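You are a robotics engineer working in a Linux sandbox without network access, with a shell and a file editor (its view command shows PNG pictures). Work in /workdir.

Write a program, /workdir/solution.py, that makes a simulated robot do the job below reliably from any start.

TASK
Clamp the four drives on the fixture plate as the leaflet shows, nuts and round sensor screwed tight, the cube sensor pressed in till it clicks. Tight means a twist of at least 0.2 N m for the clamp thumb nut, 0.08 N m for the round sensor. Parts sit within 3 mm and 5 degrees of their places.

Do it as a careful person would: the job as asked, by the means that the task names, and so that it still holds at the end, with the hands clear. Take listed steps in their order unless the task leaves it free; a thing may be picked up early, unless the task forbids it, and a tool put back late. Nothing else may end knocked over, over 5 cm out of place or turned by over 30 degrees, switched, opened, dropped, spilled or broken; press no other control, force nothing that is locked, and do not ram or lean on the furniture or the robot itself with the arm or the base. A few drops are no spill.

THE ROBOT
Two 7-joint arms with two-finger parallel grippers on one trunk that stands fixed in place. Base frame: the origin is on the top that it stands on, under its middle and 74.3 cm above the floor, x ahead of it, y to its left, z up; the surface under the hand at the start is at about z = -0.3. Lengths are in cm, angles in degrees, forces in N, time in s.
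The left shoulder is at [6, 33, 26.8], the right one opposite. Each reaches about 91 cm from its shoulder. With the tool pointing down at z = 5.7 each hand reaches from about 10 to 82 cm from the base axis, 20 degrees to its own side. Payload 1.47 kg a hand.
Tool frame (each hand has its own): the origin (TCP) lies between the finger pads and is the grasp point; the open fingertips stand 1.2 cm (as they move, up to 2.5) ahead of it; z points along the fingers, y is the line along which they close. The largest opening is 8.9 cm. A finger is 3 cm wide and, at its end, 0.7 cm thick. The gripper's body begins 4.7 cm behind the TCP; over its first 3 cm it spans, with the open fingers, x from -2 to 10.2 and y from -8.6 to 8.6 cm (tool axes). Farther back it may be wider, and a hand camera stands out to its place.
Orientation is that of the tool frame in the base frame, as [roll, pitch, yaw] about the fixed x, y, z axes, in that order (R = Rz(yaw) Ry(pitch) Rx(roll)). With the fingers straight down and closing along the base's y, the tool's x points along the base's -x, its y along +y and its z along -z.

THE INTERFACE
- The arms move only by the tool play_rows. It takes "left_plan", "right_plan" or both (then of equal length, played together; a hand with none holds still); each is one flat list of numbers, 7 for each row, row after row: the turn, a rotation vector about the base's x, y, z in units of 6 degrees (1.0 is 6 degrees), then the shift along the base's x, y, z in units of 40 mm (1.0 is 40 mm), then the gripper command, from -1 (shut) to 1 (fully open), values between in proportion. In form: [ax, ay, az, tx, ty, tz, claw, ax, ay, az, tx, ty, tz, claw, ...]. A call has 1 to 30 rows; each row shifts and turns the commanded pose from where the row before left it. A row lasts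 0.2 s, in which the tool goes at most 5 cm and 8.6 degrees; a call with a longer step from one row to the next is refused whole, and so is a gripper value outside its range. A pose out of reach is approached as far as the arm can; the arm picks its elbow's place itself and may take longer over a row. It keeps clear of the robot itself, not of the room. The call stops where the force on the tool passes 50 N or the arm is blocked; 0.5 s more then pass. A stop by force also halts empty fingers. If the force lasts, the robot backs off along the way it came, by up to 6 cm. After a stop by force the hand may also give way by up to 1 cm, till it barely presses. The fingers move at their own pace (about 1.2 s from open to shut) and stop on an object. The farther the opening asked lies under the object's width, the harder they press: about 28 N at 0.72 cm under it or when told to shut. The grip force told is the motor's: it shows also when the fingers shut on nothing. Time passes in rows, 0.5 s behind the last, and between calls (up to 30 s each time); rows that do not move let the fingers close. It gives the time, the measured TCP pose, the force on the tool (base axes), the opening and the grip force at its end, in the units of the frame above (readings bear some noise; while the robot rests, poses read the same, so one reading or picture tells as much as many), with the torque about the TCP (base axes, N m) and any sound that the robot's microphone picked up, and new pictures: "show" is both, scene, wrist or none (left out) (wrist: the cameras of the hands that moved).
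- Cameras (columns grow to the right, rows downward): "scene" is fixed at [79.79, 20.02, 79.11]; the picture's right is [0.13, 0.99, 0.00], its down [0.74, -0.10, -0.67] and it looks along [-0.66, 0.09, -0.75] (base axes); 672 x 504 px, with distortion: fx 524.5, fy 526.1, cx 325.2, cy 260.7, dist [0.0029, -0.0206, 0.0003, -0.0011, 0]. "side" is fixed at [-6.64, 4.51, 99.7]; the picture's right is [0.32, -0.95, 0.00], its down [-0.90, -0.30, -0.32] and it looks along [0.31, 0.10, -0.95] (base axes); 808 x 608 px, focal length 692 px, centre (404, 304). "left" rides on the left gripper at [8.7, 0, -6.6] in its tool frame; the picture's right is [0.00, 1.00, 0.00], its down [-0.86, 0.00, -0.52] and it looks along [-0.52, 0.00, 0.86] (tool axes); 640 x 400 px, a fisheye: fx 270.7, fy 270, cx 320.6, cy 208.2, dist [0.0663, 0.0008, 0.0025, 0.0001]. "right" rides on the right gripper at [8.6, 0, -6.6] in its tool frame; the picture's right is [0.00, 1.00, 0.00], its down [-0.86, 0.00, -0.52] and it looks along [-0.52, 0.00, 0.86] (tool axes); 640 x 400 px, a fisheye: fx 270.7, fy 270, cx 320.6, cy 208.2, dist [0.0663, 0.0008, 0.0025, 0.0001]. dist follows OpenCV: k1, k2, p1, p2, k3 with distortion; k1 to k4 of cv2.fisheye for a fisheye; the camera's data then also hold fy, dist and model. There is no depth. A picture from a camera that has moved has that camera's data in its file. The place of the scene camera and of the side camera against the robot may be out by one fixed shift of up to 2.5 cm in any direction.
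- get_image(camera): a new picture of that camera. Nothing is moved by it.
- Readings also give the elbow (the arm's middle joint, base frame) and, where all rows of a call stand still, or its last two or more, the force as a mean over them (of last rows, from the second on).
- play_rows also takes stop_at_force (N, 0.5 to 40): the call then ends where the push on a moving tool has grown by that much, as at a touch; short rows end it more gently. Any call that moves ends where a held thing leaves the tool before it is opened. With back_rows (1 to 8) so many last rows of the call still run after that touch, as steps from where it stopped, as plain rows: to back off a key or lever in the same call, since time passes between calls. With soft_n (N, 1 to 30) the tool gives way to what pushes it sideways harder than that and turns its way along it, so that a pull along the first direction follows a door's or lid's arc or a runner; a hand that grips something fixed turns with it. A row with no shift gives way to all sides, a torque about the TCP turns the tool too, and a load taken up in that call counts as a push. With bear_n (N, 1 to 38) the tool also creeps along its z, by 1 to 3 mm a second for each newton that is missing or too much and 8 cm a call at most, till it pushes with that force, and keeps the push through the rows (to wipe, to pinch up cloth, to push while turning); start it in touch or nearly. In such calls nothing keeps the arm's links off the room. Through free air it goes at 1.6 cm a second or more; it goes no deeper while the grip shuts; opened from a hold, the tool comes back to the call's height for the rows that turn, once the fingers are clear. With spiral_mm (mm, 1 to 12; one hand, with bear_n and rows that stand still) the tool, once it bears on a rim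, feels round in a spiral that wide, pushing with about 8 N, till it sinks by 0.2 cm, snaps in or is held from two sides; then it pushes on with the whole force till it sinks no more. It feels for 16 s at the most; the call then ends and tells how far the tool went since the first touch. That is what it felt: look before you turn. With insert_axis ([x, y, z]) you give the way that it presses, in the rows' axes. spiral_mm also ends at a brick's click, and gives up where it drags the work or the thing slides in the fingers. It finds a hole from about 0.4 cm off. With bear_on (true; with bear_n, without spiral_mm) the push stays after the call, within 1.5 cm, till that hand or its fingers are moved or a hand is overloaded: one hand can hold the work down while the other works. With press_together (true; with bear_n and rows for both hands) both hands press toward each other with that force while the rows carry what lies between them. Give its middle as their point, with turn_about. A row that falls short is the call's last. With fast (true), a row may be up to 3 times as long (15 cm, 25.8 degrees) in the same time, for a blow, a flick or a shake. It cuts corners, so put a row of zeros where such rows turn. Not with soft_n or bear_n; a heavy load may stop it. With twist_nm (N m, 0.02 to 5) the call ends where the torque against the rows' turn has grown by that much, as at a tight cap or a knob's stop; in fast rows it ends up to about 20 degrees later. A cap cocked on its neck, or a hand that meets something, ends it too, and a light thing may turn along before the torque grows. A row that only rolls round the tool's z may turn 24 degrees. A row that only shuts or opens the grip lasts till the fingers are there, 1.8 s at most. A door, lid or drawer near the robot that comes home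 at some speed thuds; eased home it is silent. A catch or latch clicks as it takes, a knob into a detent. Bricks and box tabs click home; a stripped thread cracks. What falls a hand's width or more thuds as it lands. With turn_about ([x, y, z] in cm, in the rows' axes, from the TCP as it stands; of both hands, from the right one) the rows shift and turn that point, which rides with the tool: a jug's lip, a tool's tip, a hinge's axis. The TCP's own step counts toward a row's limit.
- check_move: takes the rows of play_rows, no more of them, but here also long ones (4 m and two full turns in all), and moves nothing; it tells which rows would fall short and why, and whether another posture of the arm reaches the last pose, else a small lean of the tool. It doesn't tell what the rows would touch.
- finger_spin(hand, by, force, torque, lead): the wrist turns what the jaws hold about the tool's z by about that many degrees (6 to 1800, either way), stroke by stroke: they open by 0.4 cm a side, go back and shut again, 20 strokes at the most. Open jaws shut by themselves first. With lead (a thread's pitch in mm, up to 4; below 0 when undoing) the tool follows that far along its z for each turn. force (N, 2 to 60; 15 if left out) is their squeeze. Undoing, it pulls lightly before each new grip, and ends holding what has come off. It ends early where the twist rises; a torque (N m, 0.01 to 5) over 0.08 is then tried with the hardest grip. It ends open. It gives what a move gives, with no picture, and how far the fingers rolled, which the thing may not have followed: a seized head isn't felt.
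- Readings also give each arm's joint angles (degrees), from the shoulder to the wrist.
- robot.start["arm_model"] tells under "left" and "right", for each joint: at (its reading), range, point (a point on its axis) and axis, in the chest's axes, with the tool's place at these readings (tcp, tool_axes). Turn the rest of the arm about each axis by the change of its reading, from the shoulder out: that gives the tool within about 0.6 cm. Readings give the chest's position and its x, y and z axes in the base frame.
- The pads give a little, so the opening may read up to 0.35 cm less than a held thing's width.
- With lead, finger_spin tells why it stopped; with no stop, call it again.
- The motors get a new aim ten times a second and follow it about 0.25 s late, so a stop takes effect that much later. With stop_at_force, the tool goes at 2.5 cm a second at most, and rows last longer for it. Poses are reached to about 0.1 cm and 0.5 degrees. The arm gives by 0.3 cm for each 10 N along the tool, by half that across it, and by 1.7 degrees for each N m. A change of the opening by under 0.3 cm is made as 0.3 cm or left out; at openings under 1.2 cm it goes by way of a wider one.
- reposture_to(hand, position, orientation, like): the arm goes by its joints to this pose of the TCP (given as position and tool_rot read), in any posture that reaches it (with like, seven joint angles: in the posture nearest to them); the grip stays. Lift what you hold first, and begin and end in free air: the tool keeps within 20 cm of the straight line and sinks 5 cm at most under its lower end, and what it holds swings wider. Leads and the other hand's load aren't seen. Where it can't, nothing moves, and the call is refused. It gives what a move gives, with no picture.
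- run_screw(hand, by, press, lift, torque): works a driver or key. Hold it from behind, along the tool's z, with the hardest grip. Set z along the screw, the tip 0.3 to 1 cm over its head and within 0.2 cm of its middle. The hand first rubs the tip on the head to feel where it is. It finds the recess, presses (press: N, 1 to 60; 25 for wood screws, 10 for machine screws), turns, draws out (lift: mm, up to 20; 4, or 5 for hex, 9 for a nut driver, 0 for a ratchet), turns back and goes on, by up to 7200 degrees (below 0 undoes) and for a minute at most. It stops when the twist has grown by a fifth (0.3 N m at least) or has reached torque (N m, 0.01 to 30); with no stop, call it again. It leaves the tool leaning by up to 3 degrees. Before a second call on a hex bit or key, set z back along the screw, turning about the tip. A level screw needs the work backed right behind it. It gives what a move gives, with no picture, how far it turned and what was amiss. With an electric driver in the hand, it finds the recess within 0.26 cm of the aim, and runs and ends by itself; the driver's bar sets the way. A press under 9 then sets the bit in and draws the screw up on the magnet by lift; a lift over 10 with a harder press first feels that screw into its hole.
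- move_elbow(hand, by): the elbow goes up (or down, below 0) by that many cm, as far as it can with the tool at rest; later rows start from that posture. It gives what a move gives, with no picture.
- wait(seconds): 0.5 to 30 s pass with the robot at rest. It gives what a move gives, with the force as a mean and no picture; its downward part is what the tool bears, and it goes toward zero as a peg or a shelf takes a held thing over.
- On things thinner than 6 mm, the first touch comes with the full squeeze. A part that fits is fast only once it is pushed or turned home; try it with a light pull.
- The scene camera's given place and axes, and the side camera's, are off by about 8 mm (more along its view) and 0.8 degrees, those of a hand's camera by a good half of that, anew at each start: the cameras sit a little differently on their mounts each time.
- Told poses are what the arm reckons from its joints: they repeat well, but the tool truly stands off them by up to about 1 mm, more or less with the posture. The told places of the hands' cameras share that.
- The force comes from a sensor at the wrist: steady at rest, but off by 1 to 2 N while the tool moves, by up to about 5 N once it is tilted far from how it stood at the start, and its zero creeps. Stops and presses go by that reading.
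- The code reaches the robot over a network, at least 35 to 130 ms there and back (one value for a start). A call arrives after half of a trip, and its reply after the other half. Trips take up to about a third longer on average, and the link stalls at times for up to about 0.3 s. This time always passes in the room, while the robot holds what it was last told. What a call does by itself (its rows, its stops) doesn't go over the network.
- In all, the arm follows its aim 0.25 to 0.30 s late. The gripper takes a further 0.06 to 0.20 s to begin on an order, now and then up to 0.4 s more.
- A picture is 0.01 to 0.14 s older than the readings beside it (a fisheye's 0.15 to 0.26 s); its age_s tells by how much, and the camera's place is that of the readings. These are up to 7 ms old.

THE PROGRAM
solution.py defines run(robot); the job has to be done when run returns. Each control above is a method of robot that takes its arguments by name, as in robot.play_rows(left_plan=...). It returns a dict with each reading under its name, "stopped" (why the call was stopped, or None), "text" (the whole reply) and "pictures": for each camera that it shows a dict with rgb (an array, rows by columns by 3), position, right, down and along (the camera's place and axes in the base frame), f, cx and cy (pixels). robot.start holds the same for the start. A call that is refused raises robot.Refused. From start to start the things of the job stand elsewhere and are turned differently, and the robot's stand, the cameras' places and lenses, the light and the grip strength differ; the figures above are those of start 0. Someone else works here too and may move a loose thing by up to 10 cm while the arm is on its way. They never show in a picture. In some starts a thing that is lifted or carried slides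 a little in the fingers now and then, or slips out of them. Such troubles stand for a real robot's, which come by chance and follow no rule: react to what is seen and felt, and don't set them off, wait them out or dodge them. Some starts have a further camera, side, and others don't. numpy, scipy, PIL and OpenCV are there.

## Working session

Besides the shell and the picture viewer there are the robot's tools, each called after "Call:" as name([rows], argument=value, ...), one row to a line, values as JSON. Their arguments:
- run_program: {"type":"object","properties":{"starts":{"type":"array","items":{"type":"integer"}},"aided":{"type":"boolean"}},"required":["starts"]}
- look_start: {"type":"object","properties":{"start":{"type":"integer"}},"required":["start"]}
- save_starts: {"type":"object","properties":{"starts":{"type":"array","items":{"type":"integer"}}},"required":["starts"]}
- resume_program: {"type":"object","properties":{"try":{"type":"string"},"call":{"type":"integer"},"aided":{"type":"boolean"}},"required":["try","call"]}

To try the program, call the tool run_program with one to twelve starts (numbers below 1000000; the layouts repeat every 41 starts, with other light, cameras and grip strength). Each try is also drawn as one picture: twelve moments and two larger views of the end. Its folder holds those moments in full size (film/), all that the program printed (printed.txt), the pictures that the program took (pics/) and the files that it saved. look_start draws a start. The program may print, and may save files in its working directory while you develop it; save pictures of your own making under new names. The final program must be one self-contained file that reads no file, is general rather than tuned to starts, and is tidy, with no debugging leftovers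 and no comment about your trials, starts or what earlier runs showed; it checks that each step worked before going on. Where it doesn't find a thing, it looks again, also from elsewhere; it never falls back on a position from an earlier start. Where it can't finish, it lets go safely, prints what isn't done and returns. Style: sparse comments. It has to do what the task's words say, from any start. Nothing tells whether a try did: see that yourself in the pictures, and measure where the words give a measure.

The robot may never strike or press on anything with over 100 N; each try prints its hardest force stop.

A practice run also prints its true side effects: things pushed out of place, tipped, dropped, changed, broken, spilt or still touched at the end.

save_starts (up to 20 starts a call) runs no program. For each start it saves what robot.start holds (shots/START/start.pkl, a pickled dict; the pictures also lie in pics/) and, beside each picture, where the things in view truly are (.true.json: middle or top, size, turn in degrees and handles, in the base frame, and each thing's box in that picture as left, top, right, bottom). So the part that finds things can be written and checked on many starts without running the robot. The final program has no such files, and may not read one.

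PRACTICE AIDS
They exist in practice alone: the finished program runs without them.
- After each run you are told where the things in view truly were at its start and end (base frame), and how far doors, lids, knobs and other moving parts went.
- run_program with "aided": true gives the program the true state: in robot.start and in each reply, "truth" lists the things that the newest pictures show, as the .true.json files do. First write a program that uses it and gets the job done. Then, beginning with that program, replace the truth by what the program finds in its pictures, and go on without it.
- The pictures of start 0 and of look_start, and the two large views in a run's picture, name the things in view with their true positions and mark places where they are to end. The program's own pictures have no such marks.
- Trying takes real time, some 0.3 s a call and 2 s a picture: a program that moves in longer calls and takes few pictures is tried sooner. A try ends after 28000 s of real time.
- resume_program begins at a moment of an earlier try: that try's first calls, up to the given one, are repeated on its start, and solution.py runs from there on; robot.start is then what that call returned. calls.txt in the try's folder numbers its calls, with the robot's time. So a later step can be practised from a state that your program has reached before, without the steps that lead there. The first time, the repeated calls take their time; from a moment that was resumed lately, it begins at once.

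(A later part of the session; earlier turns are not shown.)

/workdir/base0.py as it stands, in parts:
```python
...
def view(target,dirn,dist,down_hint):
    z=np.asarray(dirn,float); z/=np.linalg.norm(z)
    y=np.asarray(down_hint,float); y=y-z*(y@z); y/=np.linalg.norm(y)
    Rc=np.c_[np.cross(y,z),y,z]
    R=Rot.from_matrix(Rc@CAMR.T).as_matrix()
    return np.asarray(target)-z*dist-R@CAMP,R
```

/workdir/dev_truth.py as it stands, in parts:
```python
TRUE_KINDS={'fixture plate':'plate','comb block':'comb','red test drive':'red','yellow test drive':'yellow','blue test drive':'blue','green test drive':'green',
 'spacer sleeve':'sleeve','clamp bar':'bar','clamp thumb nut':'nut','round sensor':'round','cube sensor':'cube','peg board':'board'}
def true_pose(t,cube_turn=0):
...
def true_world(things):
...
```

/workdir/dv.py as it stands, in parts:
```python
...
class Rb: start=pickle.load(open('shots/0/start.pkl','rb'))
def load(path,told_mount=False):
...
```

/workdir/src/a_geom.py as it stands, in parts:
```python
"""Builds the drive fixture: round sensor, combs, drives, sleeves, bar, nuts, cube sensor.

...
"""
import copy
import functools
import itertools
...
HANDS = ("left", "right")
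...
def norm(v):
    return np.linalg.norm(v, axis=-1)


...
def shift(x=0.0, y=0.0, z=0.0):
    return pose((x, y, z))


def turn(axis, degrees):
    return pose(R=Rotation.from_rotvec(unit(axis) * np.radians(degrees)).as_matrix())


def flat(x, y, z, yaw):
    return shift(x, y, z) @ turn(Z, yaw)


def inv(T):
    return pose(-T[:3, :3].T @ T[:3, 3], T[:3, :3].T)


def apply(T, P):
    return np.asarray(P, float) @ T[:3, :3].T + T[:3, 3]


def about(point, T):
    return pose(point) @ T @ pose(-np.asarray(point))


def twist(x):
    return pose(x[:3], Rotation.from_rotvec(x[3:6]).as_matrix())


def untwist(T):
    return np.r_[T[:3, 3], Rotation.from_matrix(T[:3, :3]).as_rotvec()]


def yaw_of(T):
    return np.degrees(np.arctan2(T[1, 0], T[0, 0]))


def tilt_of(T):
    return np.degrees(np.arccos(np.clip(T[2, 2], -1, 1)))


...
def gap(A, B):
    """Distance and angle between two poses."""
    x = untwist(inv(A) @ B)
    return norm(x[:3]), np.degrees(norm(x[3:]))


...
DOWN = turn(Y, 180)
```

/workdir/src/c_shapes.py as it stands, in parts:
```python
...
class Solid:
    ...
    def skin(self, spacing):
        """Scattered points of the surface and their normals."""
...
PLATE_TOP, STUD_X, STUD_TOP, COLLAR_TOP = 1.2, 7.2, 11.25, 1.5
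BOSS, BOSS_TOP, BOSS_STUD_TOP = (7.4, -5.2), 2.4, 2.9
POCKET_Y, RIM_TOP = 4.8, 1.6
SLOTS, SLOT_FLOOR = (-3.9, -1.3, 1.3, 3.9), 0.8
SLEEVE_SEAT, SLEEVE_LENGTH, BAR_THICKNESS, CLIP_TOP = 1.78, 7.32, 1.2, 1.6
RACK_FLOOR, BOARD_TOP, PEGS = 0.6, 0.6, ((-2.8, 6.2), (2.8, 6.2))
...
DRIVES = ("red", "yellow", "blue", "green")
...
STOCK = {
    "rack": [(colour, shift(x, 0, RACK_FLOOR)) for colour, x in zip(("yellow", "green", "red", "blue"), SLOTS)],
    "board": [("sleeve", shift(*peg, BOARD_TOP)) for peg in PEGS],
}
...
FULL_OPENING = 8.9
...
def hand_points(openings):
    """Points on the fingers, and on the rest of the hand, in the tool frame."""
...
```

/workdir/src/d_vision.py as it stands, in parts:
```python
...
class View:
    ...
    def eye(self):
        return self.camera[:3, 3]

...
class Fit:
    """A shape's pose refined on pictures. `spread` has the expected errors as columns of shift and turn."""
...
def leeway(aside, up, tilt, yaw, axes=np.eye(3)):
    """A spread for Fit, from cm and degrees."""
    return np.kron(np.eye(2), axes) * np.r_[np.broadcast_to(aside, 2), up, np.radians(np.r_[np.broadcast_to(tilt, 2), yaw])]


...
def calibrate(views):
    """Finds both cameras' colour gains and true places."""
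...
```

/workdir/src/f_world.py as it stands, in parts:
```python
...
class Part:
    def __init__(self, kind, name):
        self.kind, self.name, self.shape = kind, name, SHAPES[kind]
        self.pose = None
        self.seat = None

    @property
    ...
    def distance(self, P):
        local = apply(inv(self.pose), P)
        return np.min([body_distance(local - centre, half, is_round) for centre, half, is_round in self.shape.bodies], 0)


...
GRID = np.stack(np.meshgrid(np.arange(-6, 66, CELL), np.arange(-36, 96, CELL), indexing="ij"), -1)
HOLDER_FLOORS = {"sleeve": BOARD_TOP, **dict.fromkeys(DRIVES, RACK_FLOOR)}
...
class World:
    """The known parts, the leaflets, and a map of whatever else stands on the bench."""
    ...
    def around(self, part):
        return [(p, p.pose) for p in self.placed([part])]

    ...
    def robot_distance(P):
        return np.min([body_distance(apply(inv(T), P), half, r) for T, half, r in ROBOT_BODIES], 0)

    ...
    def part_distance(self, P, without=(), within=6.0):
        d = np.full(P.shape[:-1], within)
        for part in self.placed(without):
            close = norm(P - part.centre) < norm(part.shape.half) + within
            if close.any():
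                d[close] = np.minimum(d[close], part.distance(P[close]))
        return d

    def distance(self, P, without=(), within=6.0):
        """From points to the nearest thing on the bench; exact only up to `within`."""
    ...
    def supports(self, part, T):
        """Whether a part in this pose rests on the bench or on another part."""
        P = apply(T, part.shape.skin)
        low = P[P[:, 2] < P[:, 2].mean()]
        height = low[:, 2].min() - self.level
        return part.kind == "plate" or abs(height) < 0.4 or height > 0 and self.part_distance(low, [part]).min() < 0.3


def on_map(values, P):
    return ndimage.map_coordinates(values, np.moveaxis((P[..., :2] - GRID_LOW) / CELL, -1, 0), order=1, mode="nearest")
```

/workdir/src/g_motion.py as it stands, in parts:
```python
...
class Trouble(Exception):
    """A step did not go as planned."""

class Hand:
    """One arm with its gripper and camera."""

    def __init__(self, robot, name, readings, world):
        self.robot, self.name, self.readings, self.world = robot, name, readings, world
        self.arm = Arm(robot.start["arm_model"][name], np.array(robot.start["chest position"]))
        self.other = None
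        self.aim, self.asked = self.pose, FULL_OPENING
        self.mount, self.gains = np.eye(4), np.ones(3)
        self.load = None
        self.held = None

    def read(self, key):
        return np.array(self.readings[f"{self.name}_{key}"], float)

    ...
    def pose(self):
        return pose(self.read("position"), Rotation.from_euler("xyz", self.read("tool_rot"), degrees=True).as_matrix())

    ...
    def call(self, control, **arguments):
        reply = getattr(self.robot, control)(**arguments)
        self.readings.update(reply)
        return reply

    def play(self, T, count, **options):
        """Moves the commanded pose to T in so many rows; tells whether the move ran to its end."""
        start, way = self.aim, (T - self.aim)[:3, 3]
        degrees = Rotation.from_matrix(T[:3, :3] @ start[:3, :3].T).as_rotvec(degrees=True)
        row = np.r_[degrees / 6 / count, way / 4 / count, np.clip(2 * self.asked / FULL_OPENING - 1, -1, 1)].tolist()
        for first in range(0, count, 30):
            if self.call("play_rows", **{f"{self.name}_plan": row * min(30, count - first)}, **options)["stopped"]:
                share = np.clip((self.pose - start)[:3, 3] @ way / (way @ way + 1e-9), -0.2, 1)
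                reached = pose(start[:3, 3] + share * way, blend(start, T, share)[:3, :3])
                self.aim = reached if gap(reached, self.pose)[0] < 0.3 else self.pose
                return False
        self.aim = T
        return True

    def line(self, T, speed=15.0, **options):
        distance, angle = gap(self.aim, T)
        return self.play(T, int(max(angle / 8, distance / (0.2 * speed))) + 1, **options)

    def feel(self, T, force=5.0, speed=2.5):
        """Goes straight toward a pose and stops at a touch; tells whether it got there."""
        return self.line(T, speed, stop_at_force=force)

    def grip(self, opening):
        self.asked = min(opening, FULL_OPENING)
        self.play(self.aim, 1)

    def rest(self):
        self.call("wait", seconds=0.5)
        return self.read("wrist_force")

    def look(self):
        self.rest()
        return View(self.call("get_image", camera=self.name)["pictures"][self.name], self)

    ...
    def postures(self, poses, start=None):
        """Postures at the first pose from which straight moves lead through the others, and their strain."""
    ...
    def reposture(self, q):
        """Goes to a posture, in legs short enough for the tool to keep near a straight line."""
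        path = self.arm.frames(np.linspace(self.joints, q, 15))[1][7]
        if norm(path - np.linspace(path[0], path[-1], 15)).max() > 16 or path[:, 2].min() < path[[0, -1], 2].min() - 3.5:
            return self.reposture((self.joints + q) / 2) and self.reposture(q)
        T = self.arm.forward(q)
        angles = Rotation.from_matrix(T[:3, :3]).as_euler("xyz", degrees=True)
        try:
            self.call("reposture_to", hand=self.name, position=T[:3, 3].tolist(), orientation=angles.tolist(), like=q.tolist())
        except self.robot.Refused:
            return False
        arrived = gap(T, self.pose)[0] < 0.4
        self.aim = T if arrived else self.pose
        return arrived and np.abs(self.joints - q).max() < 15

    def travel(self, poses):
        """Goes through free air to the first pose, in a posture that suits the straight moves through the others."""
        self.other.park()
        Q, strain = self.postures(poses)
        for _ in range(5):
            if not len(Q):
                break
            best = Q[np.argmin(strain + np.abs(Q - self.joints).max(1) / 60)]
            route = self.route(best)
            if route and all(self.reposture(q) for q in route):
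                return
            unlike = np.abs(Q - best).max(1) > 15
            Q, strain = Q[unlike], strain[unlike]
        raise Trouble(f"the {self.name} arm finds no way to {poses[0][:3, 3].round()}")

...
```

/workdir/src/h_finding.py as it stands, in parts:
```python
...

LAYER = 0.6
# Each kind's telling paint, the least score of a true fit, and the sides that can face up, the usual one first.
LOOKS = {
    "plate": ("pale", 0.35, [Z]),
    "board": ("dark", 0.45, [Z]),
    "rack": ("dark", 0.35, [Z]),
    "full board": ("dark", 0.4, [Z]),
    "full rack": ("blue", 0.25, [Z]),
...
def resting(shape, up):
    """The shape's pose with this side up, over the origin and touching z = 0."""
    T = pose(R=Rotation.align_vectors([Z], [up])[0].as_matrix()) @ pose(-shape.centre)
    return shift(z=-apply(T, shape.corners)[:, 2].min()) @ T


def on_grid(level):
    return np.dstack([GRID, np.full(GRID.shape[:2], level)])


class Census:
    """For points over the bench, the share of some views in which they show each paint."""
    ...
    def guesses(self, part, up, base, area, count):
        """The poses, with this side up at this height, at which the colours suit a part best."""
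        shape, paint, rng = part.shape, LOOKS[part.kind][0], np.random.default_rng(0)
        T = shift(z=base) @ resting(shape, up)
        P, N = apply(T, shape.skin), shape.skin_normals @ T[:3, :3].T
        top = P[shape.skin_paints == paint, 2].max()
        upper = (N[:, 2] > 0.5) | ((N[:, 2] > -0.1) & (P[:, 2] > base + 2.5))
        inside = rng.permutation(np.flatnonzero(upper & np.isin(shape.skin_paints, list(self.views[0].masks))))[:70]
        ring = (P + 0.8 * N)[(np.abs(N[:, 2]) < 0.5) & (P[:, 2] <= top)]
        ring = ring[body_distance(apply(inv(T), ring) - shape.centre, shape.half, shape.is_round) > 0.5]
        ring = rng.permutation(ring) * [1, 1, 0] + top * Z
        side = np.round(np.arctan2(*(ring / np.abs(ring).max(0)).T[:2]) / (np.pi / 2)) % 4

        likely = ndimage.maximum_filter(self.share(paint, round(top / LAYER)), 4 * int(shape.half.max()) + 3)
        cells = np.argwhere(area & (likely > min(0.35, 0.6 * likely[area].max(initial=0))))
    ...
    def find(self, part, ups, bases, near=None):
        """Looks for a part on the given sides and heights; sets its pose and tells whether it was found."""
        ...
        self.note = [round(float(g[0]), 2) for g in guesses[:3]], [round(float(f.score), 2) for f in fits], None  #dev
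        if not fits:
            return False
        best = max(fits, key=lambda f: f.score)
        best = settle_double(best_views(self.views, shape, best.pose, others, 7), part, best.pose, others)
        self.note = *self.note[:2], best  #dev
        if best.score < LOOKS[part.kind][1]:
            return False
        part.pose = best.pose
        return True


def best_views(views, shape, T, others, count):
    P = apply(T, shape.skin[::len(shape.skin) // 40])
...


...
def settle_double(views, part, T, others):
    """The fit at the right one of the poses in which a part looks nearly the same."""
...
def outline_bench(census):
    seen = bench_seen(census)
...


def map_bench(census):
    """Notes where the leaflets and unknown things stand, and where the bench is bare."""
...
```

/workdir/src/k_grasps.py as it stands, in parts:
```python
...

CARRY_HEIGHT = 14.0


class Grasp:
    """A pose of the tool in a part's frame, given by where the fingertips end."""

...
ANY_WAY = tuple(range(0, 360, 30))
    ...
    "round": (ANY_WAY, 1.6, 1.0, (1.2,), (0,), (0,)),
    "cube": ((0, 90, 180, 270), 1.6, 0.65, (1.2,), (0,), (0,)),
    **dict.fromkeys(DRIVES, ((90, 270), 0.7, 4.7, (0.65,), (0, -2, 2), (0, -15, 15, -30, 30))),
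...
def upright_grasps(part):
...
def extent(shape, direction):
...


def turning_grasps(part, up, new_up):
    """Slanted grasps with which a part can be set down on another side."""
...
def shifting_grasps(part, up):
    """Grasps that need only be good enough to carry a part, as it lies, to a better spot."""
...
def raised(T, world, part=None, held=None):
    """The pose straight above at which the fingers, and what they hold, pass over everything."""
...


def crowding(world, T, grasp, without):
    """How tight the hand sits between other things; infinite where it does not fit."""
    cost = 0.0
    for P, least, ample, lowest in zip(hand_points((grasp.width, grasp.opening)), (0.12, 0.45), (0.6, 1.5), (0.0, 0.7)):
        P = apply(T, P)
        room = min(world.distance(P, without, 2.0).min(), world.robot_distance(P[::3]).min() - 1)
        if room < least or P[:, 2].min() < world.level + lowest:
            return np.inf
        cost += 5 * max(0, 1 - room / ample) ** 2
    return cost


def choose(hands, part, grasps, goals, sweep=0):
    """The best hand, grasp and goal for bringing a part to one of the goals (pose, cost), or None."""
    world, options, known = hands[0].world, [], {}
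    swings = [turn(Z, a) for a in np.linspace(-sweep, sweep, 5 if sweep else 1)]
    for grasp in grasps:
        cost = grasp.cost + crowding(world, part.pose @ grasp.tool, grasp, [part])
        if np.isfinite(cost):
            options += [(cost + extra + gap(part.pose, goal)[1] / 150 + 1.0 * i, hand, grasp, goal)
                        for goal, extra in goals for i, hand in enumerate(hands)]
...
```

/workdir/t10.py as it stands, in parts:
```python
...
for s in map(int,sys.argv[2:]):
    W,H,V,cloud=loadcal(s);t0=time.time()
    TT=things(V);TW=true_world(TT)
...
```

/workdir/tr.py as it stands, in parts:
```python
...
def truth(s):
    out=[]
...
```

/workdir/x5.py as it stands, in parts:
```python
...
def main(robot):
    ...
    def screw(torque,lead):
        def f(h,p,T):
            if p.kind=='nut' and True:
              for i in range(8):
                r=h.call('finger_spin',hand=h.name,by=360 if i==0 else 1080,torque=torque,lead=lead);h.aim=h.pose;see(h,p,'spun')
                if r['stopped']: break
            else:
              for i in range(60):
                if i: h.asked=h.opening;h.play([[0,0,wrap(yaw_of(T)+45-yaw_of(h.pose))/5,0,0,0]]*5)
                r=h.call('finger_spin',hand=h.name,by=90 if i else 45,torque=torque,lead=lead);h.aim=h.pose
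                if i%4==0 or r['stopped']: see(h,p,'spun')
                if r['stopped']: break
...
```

View /workdir/v/a.png

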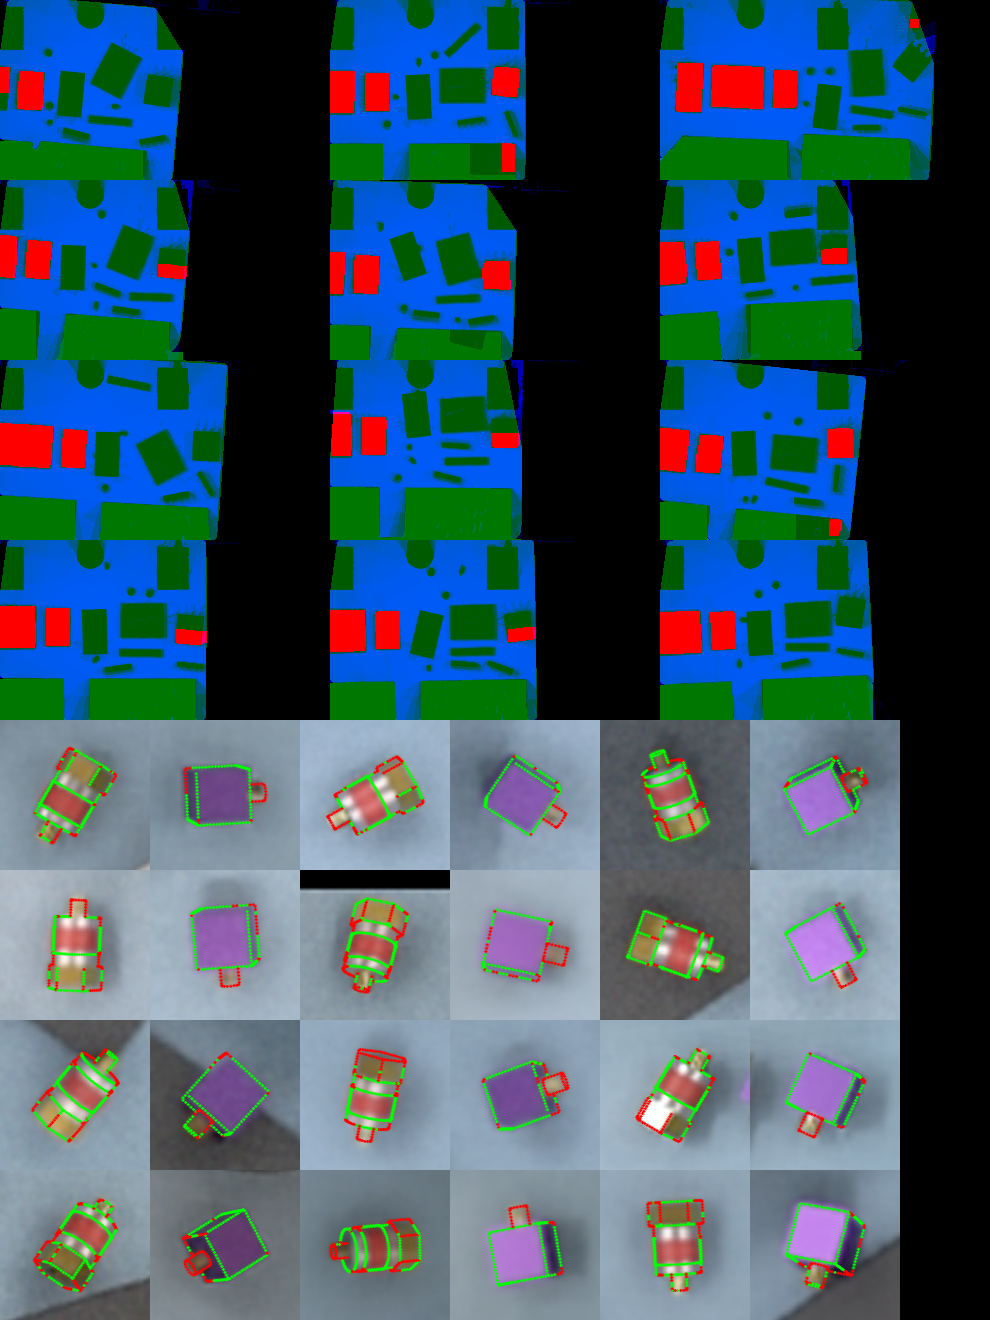

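```bash
cd /workdir && export OMP_NUM_THREADS=1 && python3 - <<'EOF'
s=open('src/h_finding.py').read()
s=s.replace("upper = (N[:, 2] > 0.5) | ((N[:, 2] > -0.1) & (P[:, 2] > base + 2.5))","upper = (N[:, 2] > 0.5) | (P[:, 2] > max(base + 3, P[:, 2].max() - 1.5))")
s=s.replace("        part.pose = best.pose\n        return True","        part.lay(best.pose)\n        return True")
open('src/h_finding.py','w').write(s)

s=open('src/f_world.py').read()
s=s.replace('''        self.pose = None
        self.seat = None
''','''        self.pose = self.last_seen = None

    def lay(self, T):
        """Notes the pose; a round part that lies has its y up, and a sleeve that stands has its z up."""
        up = T[2, :3]
        if self.shape.is_round and abs(up[2]) < 0.7:
            T = T @ turn(Z, -np.degrees(np.arctan2(up[0], up[1])))
        elif self.kind == "sleeve" and up[2] < 0:
            T = T @ about(self.shape.centre, DOWN)
        self.pose = T
        self.last_seen = self.centre
''')
s=s.replace('''        return part.kind == "plate" or abs(height) < 0.4 or height > 0 and self.part_distance(low, [part]).min() < 0.3''',
'''        return (part.kind == "plate" or -0.4 < height < 0.4 + HOLDER_FLOORS.get(part.kind, 0)
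                or height > 0 and self.part_distance(low, [part]).min() < 0.3)''')
open('src/f_world.py','w').write(s)

s=open('src/g_motion.py').read()
s=s.replace('''        self.load = None
        self.held = None
''','''        self.load = self.held = self.load_width = None
        self.heard = ""
''')
s=s.replace('''        self.readings.update(reply)
        return reply
''','''        self.readings.update(reply)
        self.heard += "".join(line for line in reply["text"].splitlines() if line.startswith("heard"))
        return reply

    def check_load(self):
        if self.load and self.opening < self.load_width - 0.3:
            part, self.load = self.load, None
            part.last_seen = apply(self.pose @ self.held, part.shape.centre)
            raise Trouble(f"the {part.name} slipped out of the fingers")
''')
s=s.replace('''else self.pose
                return False
        self.aim = T
        return True''','''else self.pose
                break
        else:
            self.aim = T
        self.check_load()
        return self.aim is T''')
s=s.replace('''        self.call("wait", seconds=0.5)
''','''        self.call("wait", seconds=0.5)
        self.check_load()
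''')
s=s.replace('''        self.aim = T if arrived else self.pose
''','''        self.aim = T if arrived else self.pose
        self.check_load()
''')
open('src/g_motion.py','w').write(s)

s=open('src/k_grasps.py').read()
s=s.replace('"cube": ((0, 90, 180, 270), 1.6, 0.65,','"cube": ((0, 90, 180, 270), 1.6, 0.75,')
a=s.index('def choose(')
s=s[:a].replace('''        cost += 5 * max(0, 1 - room / ample) ** 2
    return cost''','''        cost += 5 * max(0, 1 - room / ample) ** 2
    return cost + 2 * (world.part_distance(apply(T, SIGHT_LINE), without).min() < 0.6)''')+'''def swings(T, sweep):
    return [T @ turn(Z, a) for a in np.linspace(-sweep, sweep, 7)] if sweep else [T]


def choose(hands, part, grasps, goals, sweep=0, leads_on=None):
    """The best hand, grasp and goal for bringing a part to one of the goals (pose, cost), or None.

    Without `leads_on`, which has to approve of the goal, the first that works is taken.
    """
    world, options, known = hands[0].world, [], {}
    goals = [(goal, extra + gap(part.pose, goal)[1] / 150) for goal, extra in goals]
    for grasp in grasps:
        cost = grasp.cost + crowding(world, part.pose @ grasp.tool, grasp, [part])
        if np.isfinite(cost):
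            options += [(cost + extra + i, hand, grasp, goal) for goal, extra in goals for i, hand in enumerate(hands)]

    def once(measure, hand, grasp, T, *more):
        key = (measure, hand, grasp and grasp.opening, *T.round(2).ravel())
        if key not in known:
            known[key] = measure(hand, grasp, T, *more)
        return known[key]

    def strain(hand, grasp, T, roll):
        return hand.postures([raised(T, world, part, inv(grasp.tool)), T] + swings(T, 1.3 * roll)[::6])[1].min(initial=np.inf)

    def room(hand, grasp, T, roll):
        return max(crowding(world, swing, grasp, [part]) for swing in swings(T, roll))

    def prospect(hand, grasp, T):
        return leads_on(T)

    best, least = None, np.inf
    for cost, hand, grasp, goal in sorted(options, key=lambda option: option[0]):
        for measure, user, where, roll in ((strain, hand, part.pose, 0), (room, None, goal, sweep), (strain, hand, goal, sweep)):
            if cost < least - 1:
                cost += once(measure, user, grasp, where @ grasp.tool, roll)
        if cost < least - 1 and not leads_on:
            return hand, grasp, goal
        if cost < least - 1 and once(prospect, None, None, goal):
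            best, least = (hand, grasp, goal), cost
    return best


SIDES = (Z, X, -X, Y, -Y, -Z)


def side_up(T):
    return max(SIDES, key=lambda side: side @ T[2, :3])


def next_sides(shape, up):
    """The sides to turn up next, on the shortest way to upright."""
    def can_turn(a, b):
        return abs(a @ b) < 0.5 and np.ptp(extent(shape, np.cross(a, b))) < 7.5

    return [Z] if can_turn(up, Z) else [side for side in SIDES if can_turn(up, side) and can_turn(side, Z)]


def bench_goals(world, part, up):
    """Poses on free spots of the bench with the given side up, and their costs."""
    P = on_grid(world.level + 0.3)[::3, ::3].reshape(-1, 3)
    room = np.min([on_map(world.bare, P) - 1, world.part_distance(P, [part], 8.0), world.robot_distance(P) - 5, P[:, 0] - 10], 0)
    cost = 0.7 * (8 - room) + norm(P - part.last_seen) / 15
    spots, goals = [], []
    for i in np.argsort(np.where(room > 2.5, cost, np.inf))[:np.sum(room > 2.5)]:
        if len(spots) < 8 and all(norm(P[i] - P[j]) > 5 for j in spots):
            spots.append(i)
    for i, yaw in itertools.product(spots, ANY_WAY):
        T = flat(*P[i, :2], world.level, yaw) @ resting(part.shape, up)
        body = apply(T, part.shape.skin[::5])
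        if min(world.distance(body, [part]).min(), on_map(world.bare, body).min()) > 1.2:
            goals.append((T, cost[i]))
    return goals


def plan(hands, part, seats, look_ahead=True):
    """The next move toward a seat: into it, onto another side, or else to a spot with more room."""
    world, up = hands[0].world, side_up(part.pose)

    def leads_on(goal):
        if any(goal is seat for seat in seats):
            return True
        here, part.pose = part.pose, goal
        found = plan(hands, part, seats, False)
        part.pose = here
        return found

    def moves():
        if up is Z:
            yield upright_grasps(part), [(seat, 0) for seat in seats], SWEEPS.get(part.kind, 0)
        else:
            for side in next_sides(part.shape, up):
                yield turning_grasps(part, up, side), bench_goals(world, part, side), 0
        if look_ahead:
            yield shifting_grasps(part, up), bench_goals(world, part, up), 0

    return next(filter(None, (choose(hands, part, *move, look_ahead and leads_on) for move in moves())), None)
'''
s=s.replace("CARRY_HEIGHT = 14.0\n",'''CARRY_HEIGHT = 14.0
SIGHT_LINE = np.linspace((8, 0, -6), (2.5, 0, -0.3), 9)
# How far the hand needs to roll to either side while it screws a part on.
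SWEEPS = {"round": 45, "nut": 30}
''')
open('src/k_grasps.py','w').write(s)
EOF
cat > src/m_looking.py <<'EOF'
from k_grasps import *  #dev


# ---------------------------------------------------------------- the leaflet's steps

class Step:
    """A part, its seat on another part, the ways round that it fits, and how far over the seat it meets its guide."""

    def __init__(self, part, base, seat, ways, entry):
        self.part, self.base, self.entry = part, base, entry
        self.seats = [seat @ turn(Z, way) for way in ways]
        self.fastened = part.kind not in ("round", "nut", "cube")
        self.done = False

    def misfit(self):
        """How far the part is beside its seat, over it, and turned from it."""
        places = [inv(self.base.pose @ seat) @ self.part.pose for seat in self.seats]
        angle = tilt_of(places[0]) if self.part.shape.is_round else min(gap(np.eye(4), T)[1] for T in places)
        return norm(places[0][:2, 3]), places[0][2, 3], angle

    def sits(self, height=0.28):
        aside, over, angle = self.misfit()
        return aside < 0.3 and -0.4 < over < height and angle < 5


def leaflet_steps(plate):
    bar, bar_seat = Part("bar", "clamp bar"), SLEEVE_SEAT + SLEEVE_LENGTH
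    pairs = (("first", -1), ("second", 1))
    return [
        Step(Part("round", "round sensor"), plate, shift(*BOSS, BOSS_TOP), range(0, 360, 15), BOSS_STUD_TOP - BOSS_TOP),
        *(Step(Part("comb", f"{nth} comb"), plate, flat(0, side * POCKET_Y, PLATE_TOP, 90 + 90 * side), [0], RIM_TOP - PLATE_TOP)
          for nth, side in pairs),
        *(Step(Part(colour, f"{colour} drive"), plate, shift(x, 0, PLATE_TOP + SLOT_FLOOR), [0], 3 - SLOT_FLOOR)
          for colour, x in zip(DRIVES, SLOTS)),
        *(Step(Part("sleeve", f"{nth} sleeve"), plate, shift(side * STUD_X, 0, SLEEVE_SEAT), ANY_WAY, STUD_TOP - SLEEVE_SEAT)
          for nth, side in pairs),
        Step(bar, plate, shift(z=bar_seat), (0, 180), STUD_TOP - bar_seat),
        *(Step(Part("nut", f"{nth} thumb nut"), plate, shift(side * STUD_X, 0, bar_seat + BAR_THICKNESS), ANY_WAY,
               STUD_TOP - bar_seat - BAR_THICKNESS) for nth, side in pairs),
        Step(Part("cube", "cube sensor"), bar, shift(z=BAR_THICKNESS), (0, 90, 180, 270), CLIP_TOP - BAR_THICKNESS),
    ]


# ---------------------------------------------------------------- keeping track of the parts

# Where each camera goes for the first look round: x, y, z, heading, lean.
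SURVEY = {
    "right": [(26, -12, 36, 10, 12), (26, -4, 36, -70, 14), (45, -8, 36, 180, 5), (34, 12, 34, 120, 8), (22, 2, 34, 60, 14)],
    "left": [(28, 60, 38, 10, 12), (33, 44, 38, -85, 14), (46, 40, 38, 180, 5), (44, 16, 36, 160, 5), (32, 16, 36, 80, 14),
             (24, 8, 36, -10, 12)],
}


def camera_pose(x, y, z, heading, lean):
    return flat(x, y, z, heading) @ DOWN @ turn(Y, lean) @ shift(-8.6, 0, 6.5)


class Scout:
    """Finds the parts, and finds them again when they are not where they were."""

    def __init__(self, world, hands, plate, steps):
        self.world, self.hands, self.plate, self.steps = world, hands, plate, steps

    def tour(self):
        views = []
        for name, stations in SURVEY.items():
            hand = next(hand for hand in self.hands if hand.name == name)
            for station in stations:
                with contextlib.suppress(NoWay):
                    hand.travel([camera_pose(*station)])
                    views.append(self.open_look(hand))
        return views

    @staticmethod
    def open_look(hand):
        if not hand.load and hand.asked < FULL_OPENING:
            hand.grip(FULL_OPENING)
        return hand.look()

    def circle(self, point, count=4):
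        """Views of a place from several sides."""
        def stations(hand):
            found = []
            for heading in range(-180, 180, 45):
                out = turn(Z, heading)[:2, 0]
                poses = (camera_pose(*(point[:2] - radius * out), self.world.level + 31, heading, 8) for radius in (11, 4))
                found += itertools.islice((T for T in poses if hand.postures([T])[1].min(initial=np.inf) < 8), 1)
            return hand, found

        loaded = [hand for hand in self.hands if hand.load]
        hand, poses = max(map(stations, loaded or self.hands), key=lambda option: min(len(option[1]), 6))
        poses = [poses[i] for i in sorted({i * len(poses) // count for i in range(count * bool(poses))})]
        views = []
        while poses:
            nearest = int(np.argmin([np.abs(hand.postures([T])[0][0] - hand.joints).max() for T in poses]))
            with contextlib.suppress(NoWay):
                hand.travel([poses.pop(nearest)])
                views.append(self.open_look(hand))
        return views

    def survey(self):
        world, views = self.world, self.tour()
        calibrate(views)
        outline_bench(Census(views, world))
        end = GRID[world.bench, 1].max()
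        if end > 55:
            views += self.circle(np.array([28, end - 13]))
        census = Census(views, world)
        outline_bench(census)
        if not census.find(self.plate, [Z], [0.0]):
            self.locate(self.plate)
        world.level = self.plate.pose[2, 3]
        census = Census(views, world)
        for kind, stock in STOCK.items():
            full, holder = Part(f"full {kind}", kind), Part(kind, kind)
            world.parts.append(holder)
            if census.find(full, [Z], [0.0]):
                holder.lay(full.pose)
                for item, place in stock:
                    next(p for p in world.parts if p.kind == item and p.pose is None).lay(full.pose @ place)
        for part in sorted(world.parts, key=lambda p: -p.shape.half.max()):
            if part.pose is None and not census.find(part, LOOKS[part.kind][2][:1], [0.0, BOARD_TOP]):
                census.find(part, LOOKS[part.kind][2], FLOORS)
        map_bench(census)

    def fit(self, part, views, T, aside, up=0.08):
        size = part.shape.half.max()
        tilt = min(4.0, 30 * up / size)
        others = self.world.around(part) + [view.load for view in views[-1:] if view.load]
        spread = leeway(aside, up, tilt, min(8.0, 50 * aside / size))
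        return Fit(best_views(views, part.shape, T, others, 4), part.shape, T, spread, others)

    def follow(self, part, views, aside, up=0.08):
        """Refines a resting part's pose; tells whether the views show it there."""
        fit = self.fit(part, views, part.pose, aside, up)
        if fit.evidence < 6 or fit.score < LOOKS[part.kind][1]:
            return False
        self.move(part, fit.pose)
        return True

    def move(self, part, T):
        """Notes a new pose; what is built on the plate goes along with it."""
        if part is self.plate:
            for step in self.steps:
                if step.done:
                    step.part.lay(T @ inv(part.pose) @ step.part.pose)
        part.lay(T)

    def review(self, sought, views, near, hunches):
        """Checks the loose parts round a place, and searches the views for those that are gone."""
        world, built, gone = self.world, [step.part for step in self.steps if step.done], {}
        for part in world.parts:
            if part is sought or part not in built and part.pose is not None and (near is None or norm((part.centre - near)[:2]) < 16):
                poses = [T for T in [part.pose] + (hunches if part is sought else []) if T is not None]
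                best = max((self.fit(part, views, T, 0.25, 0.3 if part is sought else 0.08) for T in poses),
                           key=lambda fit: fit.score, default=None)
                if best and best.evidence > 15 and best.score > LOOKS[part.kind][1]:
                    self.move(part, best.pose)
                elif part is sought or best.evidence > 40:
                    gone[part], part.pose = part.pose, None
        census = Census(views, world)
        for part, old in sorted(gone.items(), key=lambda item: -item[0].shape.half.max()):
            found = census.find(part, LOOKS[part.kind][2], FLOORS, None if near is None else part.last_seen)
            if part is self.plate and old is not None:
                new, part.pose = part.pose, old
                self.move(part, new if found else old)
            gone[part] = found
        if gone.get(sought, True) and sought is not self.plate:
            sought.lay(settle_double(views, sought, sought.pose, world.around(sought)).pose)
        return gone.get(sought, True)

    def locate(self, part, hunches=()):
        """Looks for a part round where it was last seen, then all over the bench."""
        near = part.last_seen
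        if near is not None:
            views = self.circle(near)
            if len(views) > 1 and self.review(part, views, near, list(hunches)):
                return
        if any(hand.load for hand in self.hands) or not self.review(part, self.tour(), None, list(hunches)):
            raise Trouble(f"the {part.name} is not to be seen")

    def sight_load(self, hand, view):
        """Refines how the held part sits between the pads, where it can slide and tip."""
        shape, T, axes = hand.load.shape, view.tool @ hand.held, view.tool[:3, :3]
        close = Fit([view], shape, T, leeway((0.05, 0.02), 0.05, (0.2, 0.7), 0.2, axes))
        wide = Fit([view], shape, T, leeway((0.35, 0.02), 0.35, (0.2, 7), 0.2, axes))
        slid = wide.edges > close.edges + 0.05 and wide.total > close.total
        best = wide if slid else close
        if best.edges > 0.35:
            hand.held = inv(view.tool) @ best.pose
        self.note = close, wide, slid  #dev
EOF
cat > src/n_job.py <<'EOF'
from m_looking import *  #dev


# ---------------------------------------------------------------- doing the job

# Sideways offsets, along and across the pads, at which a part is offered to its seat.
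PROBES = [(0, 0), (0, 0), (0.12, 0), (-0.12, 0), (0, 0.1), (0, -0.1), (0.25, 0), (-0.25, 0),
          (0.15, 0.15), (-0.15, -0.15), (0.15, -0.15), (-0.15, 0.15)]
# Torque, lead in mm, most turns.
THREADS = {"round": (0.12, 0.6, 7), "nut": (0.3, 1.1, 11)}
MOST_PUSH = 44.0


class Job:
    def __init__(self, robot):
        self.world, readings = World(), dict(robot.start)
        self.hands = left, right = [Hand(robot, name, readings, self.world) for name in HANDS]
        left.other, right.other = right, left
        self.plate = Part("plate", "fixture plate")
        self.steps = leaflet_steps(self.plate)
        self.world.parts += [self.plate] + [step.part for step in self.steps]
        self.scout = Scout(self.world, self.hands, self.plate, self.steps)

    def above(self, hand, T):
        return raised(T, self.world, hand.load, hand.held)

    def withdraw(self, hand):
        """Rises from the work; an empty hand first slackens its fingers."""
        high = self.above(hand, hand.aim)
        if gap(high, hand.aim)[0] > 0.1:
            if not hand.load and hand.asked < hand.opening - 0.2:
                hand.grip(hand.opening + 0.7)
            hand.line(high, 8)

    def reach(self, hand, part, grasp):
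        """Follows a part by sight till the fingers hold it."""
        def hover():
            return raised(part.pose @ grasp.tool, self.world, part, inv(grasp.tool))

        hand.travel([hover(), part.pose @ grasp.tool])
        hand.grip(grasp.opening)
        views = [hand.look()]
        if not self.scout.follow(part, views, 0.25):
            raise Trouble(f"the {part.name} is no longer where it was")
        out = part.pose[:3, :3] @ side_up(part.pose)
        near = pose(4 * out) @ part.pose @ grasp.tool
        if not hand.feel(near):
            raise Trouble(f"something is in the way of the {part.name}")
        views.append(hand.look())
        before = part.centre
        if not self.scout.follow(part, views[1:], 0.25) or norm(part.centre - before) > 0.3:
            raise Trouble(f"the {part.name} is no longer where it was")
        self.scout.follow(part, views, 0.08)
        T = part.pose @ grasp.tool
        if not hand.feel(T) and gap(hand.pose, T)[0] > 0.3:
            raise Trouble(f"the fingers do not get round the {part.name}")
        miss = untwist(inv(hand.pose) @ T) * [1, 0, 1, 0, 1, 0]
        hand.grip(0)
        if abs(hand.opening - grasp.width) > 0.35:
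            raise Trouble(f"the fingers did not close on the {part.name}")
        hand.load, hand.held, hand.load_width = part, twist(miss) @ inv(grasp.tool), hand.opening
        origin, part.pose = part.pose, None
        return origin

    def lift(self, hand):
        if not hand.feel(shift(z=2.5) @ hand.aim, 38):
            raise Trouble(f"the {hand.load.name} is stuck")
        self.withdraw(hand)

    def bring(self, hand, grasp, place, base, entry):
        """Carries the load to just over a place, given on a base part or else in the room; gives the tool's pose for it."""
        part = hand.load

        def target():
            return (base.pose @ place if base else place) @ inv(hand.held)

        def carry():
            sweep = 1.3 * SWEEPS.get(part.kind, 0) * bool(base)
            hand.travel([self.above(hand, target()), target()] + swings(target(), sweep)[::6])
            return hand.look()

        views = [carry()]
        if base and not self.scout.follow(self.plate, views, 0.2):
            self.scout.locate(self.plate)
            views = [carry()]
        self.scout.sight_load(hand, views[0])
        if not hand.feel(shift(z=entry + 0.8) @ target()):
            raise Trouble(f"something is in the way of the {part.name}")
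        views.append(hand.look())
        self.scout.sight_load(hand, views[1])
        if base and not self.scout.follow(base, views, 0.12):
            raise Trouble(f"the {base.name} is no longer where it was")
        return target()

    def offer(self, hand, T, entry):
        """Lowers the load till it touches, and tries again a little aside while it only meets the rim."""
        threaded, bias = hand.load.kind in THREADS, np.zeros(3)
        for number, probe in enumerate(PROBES):
            offset = apply(turn(Z, yaw_of(T)), (*probe, 0))
            aimed = pose(offset + bias) @ T
            hand.feel(shift(z=max(hand.aim[2, 3] - T[2, 3], 0)) @ aimed, 8)
            hand.feel(shift(z=-0.5) @ aimed, 4 + (number > 1) * 4, 2.5 if entry > 5 else 1.5)
            miss = (hand.pose - T)[:3, 3] - offset
            if miss[2] < (entry + 0.25 if threaded and (number or norm(miss[:2]) < 0.05) else 0.3):
                return
            bias -= np.clip(miss, -0.1, 0.1) * [1, 1, 0]
            hand.feel(shift(z=0.5) @ hand.aim, 10)
        raise Trouble(f"the {hand.load.name} does not go into its seat")

    def let_go(self, hand, opening, T=None):
        """Opens, draws back, and tells whether the part is seen to stay in the pose expected."""
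        part, hand.load = hand.load, None
        part.lay(hand.pose @ hand.held if T is None else T)
        return self.leave(hand, part, opening)

    def leave(self, hand, part, opening):
        hand.grip(opening)
        hand.feel(shift(z=4) @ hand.aim, 8)
        stays = self.scout.follow(part, [hand.look()], 0.08, 0.2)
        self.withdraw(hand)
        return stays

    def set_down(self, hand, grasp, place):
        part = hand.load
        entry = 2.0 if part.kind in HOLDER_FLOORS and side_up(place) is Z else 0.0
        self.offer(hand, self.bring(hand, grasp, place, None, entry), entry)
        if not self.let_go(hand, grasp.opening):
            raise Trouble(f"the {part.name} did not stay as it was set down")

    def screw(self, hand, part):
        """Turns a part till it is tight; the round sensor in single strokes, which keep the hand off the stud."""
        torque, lead, turns = THREADS[part.kind]
        middle, sweep, rolled = hand.aim, SWEEPS[part.kind], 0.0
        while rolled < 360 * turns:
            stroke = 1080
            if part.kind == "round":
                stroke = 2 * sweep if rolled else sweep
                if rolled:
                    hand.line(pose(hand.aim[:3, 3], (middle @ turn(Z, -sweep))[:3, :3]))
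            reply = hand.call("finger_spin", hand=hand.name, by=stroke, torque=torque, lead=lead)
            hand.aim, hand.asked = hand.pose, hand.opening
            if reply["stopped"]:
                return "torque asked" in reply["stopped"]
            rolled += max(float(reply.get("fingers rolled", stroke)), 30)
        return False

    def press(self, hand):
        """Pushes ever harder till a click is heard, steering out the side force so that the push stays straight."""
        start, zero = hand.aim, hand.rest()
        for push in np.r_[np.arange(5, MOST_PUSH, 3), [MOST_PUSH] * 3]:
            if clicked(hand) or hand.pose[2, 3] < start[2, 3] - 0.35:
                break
            if not hand.line(pose((hand.rest() - zero - push * Z) * [0.022, 0.022, 0.035]) @ hand.aim):
                break
        hand.line(pose(hand.pose[:3, 3], start[:3, :3]), 3)
        return clicked(hand)

    def seat(self, hand, grasp, step, T):
        part, hand.heard = step.part, ""
        self.offer(hand, T, step.entry)
        hand.load = None
        part.lay(T @ hand.held)
        if part.kind in THREADS:
            step.fastened = self.screw(hand, part)
        elif part.kind == "cube":
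            step.fastened = self.press(hand) or self.press_from_above(hand, grasp, part)
        if not (self.leave(hand, part, max(grasp.opening, hand.asked)) and step.sits()):
            raise Trouble(f"the {part.name} is not seen in its seat")
        if not step.fastened:
            raise Trouble(f"the {part.name} is not fast yet")

    def press_from_above(self, hand, grasp, cube):
        """Presses with the fingertips on the cube's top, to either side of its pin."""
        hand.grip(grasp.opening)
        hand.feel(shift(z=2) @ hand.aim)
        hand.grip(0.9)
        return not hand.feel(shift(z=-2) @ hand.aim, 4, 1.0) and self.press(hand)

    def advance(self, step):
        """Makes the next move that brings a part toward its seat."""
        part, seats = step.part, [step.base.pose @ seat for seat in step.seats]
        started = not step.fastened and step.sits(step.entry + 0.2) and step.misfit()[0] < 0.15
        move = plan(self.hands, part, [part.pose] if started else seats)
        if not move:
            raise Trouble(f"no hand can get at the {part.name}")
        hand, grasp, goal = move
        self.hands.sort(key=lambda other: other is not hand)
        seat = next((own for own, T in zip(step.seats, seats) if T is goal), None)
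        origin = self.reach(hand, part, grasp)
        step.hunches = [origin]
        try:
            if started:
                return self.seat(hand, grasp, step, shift(z=seats[0][2, 3] - origin[2, 3]) @ hand.aim)
            self.lift(hand)
            if seat is None:
                return self.set_down(hand, grasp, goal)
            self.seat(hand, grasp, step, self.bring(hand, grasp, seat, step.base, step.entry))
        except Trouble:
            self.put_back(hand, grasp, origin)
            raise

    def put_back(self, hand, grasp, origin):
        """Frees a hand of its load: where that came from, on a free spot, or at last straight below."""
        if hand.load:
            spots = sorted(bench_goals(self.world, hand.load, side_up(origin)), key=lambda goal: goal[1] + gap(goal[0], origin)[1] / 30)
            places = (T for T, _ in spots if np.isfinite(crowding(self.world, T @ inv(hand.held), grasp, [])))
            for place in [origin, *itertools.islice(places, 4)]:
                if hand.load:
                    with contextlib.suppress(Trouble):
                        self.withdraw(hand)
                        self.set_down(hand, grasp, place)
        self.drop_gently(hand)

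    def drop_gently(self, hand):
        if hand.load:
            hand.feel(shift(z=self.world.level - hand.aim[2, 3]) @ hand.aim)
            self.let_go(hand, hand.opening + 0.7)

    def do(self, step):
        part, troubles, unsure = step.part, 0, False
        for _ in range(14):
            try:
                if unsure or part.pose is None:
                    seat = step.base.pose @ step.seats[0]
                    self.scout.locate(part, step.hunches + [seat, shift(z=min(step.entry, 1.0)) @ seat])
                    unsure = False
                if step.fastened and step.sits():
                    step.done = True
                    return
                self.advance(step)
            except Trouble as trouble:
                print(f"Trying again: {trouble}.")
                troubles, unsure = troubles + 1, True
                self.withdraw(self.hands[0])
                if troubles > 6:
                    raise
        raise Trouble(f"the {part.name} does not get to its seat")

    def clear_away(self):
        for hand in self.hands:
            for action in (self.drop_gently, self.withdraw, Hand.park):
                with contextlib.suppress(Trouble):
                    action(hand)


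def clicked(hand):
    return "snap" in hand.heard or "click" in hand.heard


def run(robot):
    job = Job(robot)
    try:
        job.scout.survey()
        for step in job.steps:
            job.do(step)
    except (Trouble, robot.Refused) as trouble:
        print(f"Stopping: {trouble}.")
    finally:
        job.clear_away()
    left = [step.part.name for step in job.steps if not step.done]
    print("Not done: " + ", ".join(left) + "." if left else "The fixture is built.")
EOF
python3 - <<'EOF'
s=open('src/a_geom.py').read().replace("import copy\n","import contextlib\nimport copy\n");open('src/a_geom.py','w').write(s)
s=open('src/g_motion.py').read()
s=s.replace('''class Hand:''','''class NoWay(Trouble):
    """An arm cannot get to a pose."""


class Hand:''').replace('raise Trouble(f"the {self.name} arm','raise NoWay(f"the {self.name} arm');open('src/g_motion.py','w').write(s)
s=open('src/h_finding.py').read().replace("LAYER = 0.6\n","LAYER = 0.6\nFLOORS = (0.0, BOARD_TOP, PLATE_TOP, 2.4)\n");open('src/h_finding.py','w').write(s)
s=open('src/m_looking.py').read().replace("        self.done = False\n","        self.done, self.hunches = False, []\n");open('src/m_looking.py','w').write(s)
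s=open('t10.py').read().replace("W,H,V,cloud=","W,H,V,_=");open('t10.py','w').write(s)
EOF
cat > t3.py <<'EOF'
from dv import *
def tight(p,T,g):
    r=[]
    for i,Pt in enumerate(hand_points((g.width,g.opening))):
        Pt=apply(T@g.tool,Pt);m=(.12,.45)[i]
        r+=[(W.distance(Pt,W.parts).min()-m,i,'wall/clutter'),(W.robot_distance(Pt).min()-1-m,i,'robot'),(Pt[:,2].min()-W.level-(0,.7)[i],i,'table')]
        r+=[(q.distance(Pt).min()-m+1e-3,i,q.name) for q in W.parts if q is not p]
    return min(r)
for s in map(int,sys.argv[1:]):
    rb=Rb();rb.start=pickle.load(open(f'shots/{s}/start.pkl','rb'));R=dict(rb.start)
    try: W=true_world(tr.truth(s))
    except KeyError as e: print(s,'missing',e);continue
    H=[Hand(rb,h,R,W) for h in HANDS];H[0].other,H[1].other=H[1],H[0]
    P={p.name:p for p in W.parts};out=[];t0=time.time();n={}
    for st in leaflet_steps(P['plate1']):
        k=st.part.kind;n[k]=n.get(k,0)+1;name=k+str(n[k])
        if name not in P: out.append(name+'?');continue
        p=P[name];p.lay(p.pose);base=P['plate1'].pose@(shift(z=9.1) if k=='cube' else np.eye(4));S=[base@a for a in st.seats];o=name[:2]+':'
        for i in range(4):
            b=plan(H,p,S)
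            if not b:
                o+='NONE(pick %.2f %d %s;'%max(tight(p,p.pose,g) for g in shifting_grasps(p,side_up(p.pose)))+' place %.2f %d %s)'%max(tight(p,T,g) for g in upright_grasps(p) for T in S[:1]);p.lay(S[0]);break
            o+=b[0].name[0]+('%.0f'%b[1].cost if b[1].cost>.5 else '');p.lay(b[2]);H.sort(key=lambda h:h is not b[0])
            if any(b[2] is T for T in S): break
        if len(o)>5 and not(k in('round','cube') and sum(c in 'lr' for c in o[3:])==2): out.append(o)
    print(s,' '.join(out),round(time.time()-t0),flush=True)
EOF
(timeout 560 python3 t3.py $(seq 0 20) > /tmp/a.txt 2>&1 & timeout 560 python3 t3.py $(seq 21 40) > /tmp/b.txt 2>&1; wait); cat /tmp/a.txt /tmp/b.txt
```

```text
0 ro:rrrr 182
1 cu:rrr 12
2 cu:l4lr 15
3 cu:lrr 9
4 cu:ll2l 8
5 nu:NONE(pick -0.12 0 wall/clutter; place 0.41 0 bar1) cu:NONE(pick -0.10 0 wall/clutter; place 0.26 0 bar1) 9
6 cu:NONE(pick -0.12 0 wall/clutter; place 0.26 0 bar1) 8
7 ro:l2ll 16
8 ro:lrl nu:r5r cu:lll 15
9 ba:l8l 11
10 ro:l2ll nu:r4r 13
11  14
12 ro:rrr 14
13 cu:lll 15
14 ro:llll nu:l2l cu:l6ll 145
15 cu:l5ll 32
16 nu:l2l nu:NONE(pick -0.12 0 wall/clutter; place 0.41 0 bar1) cu:lll 11
17 ro:l4rr co:l2r nu:l5l 16
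21 ro:l2rl 20
22 ro:llll nu:l7l 86
23 nu:l5r cu:lll 15
24 ro:l7l2l cu:llr 16
25 ro:l5ll 11
26 cu:lll 13
27 ro:lrr nu:l5r 15
28 ro:r2lr 20
29 nu:l2l cu:l8lr 15
30 ro:l4lr ba:l5r nu:r5l 32
31  10
32 ro:l8rr ba:r5r cu:l5ll 46
33  15
34 ro:rrl nu:l5l cu:l5ll 21
35 cu:lll 16
36 cu:l5ll 26
37  11
38 ba:l8l 21
39 ro:lll ba:l8l nu:l5l 21
40  7
```

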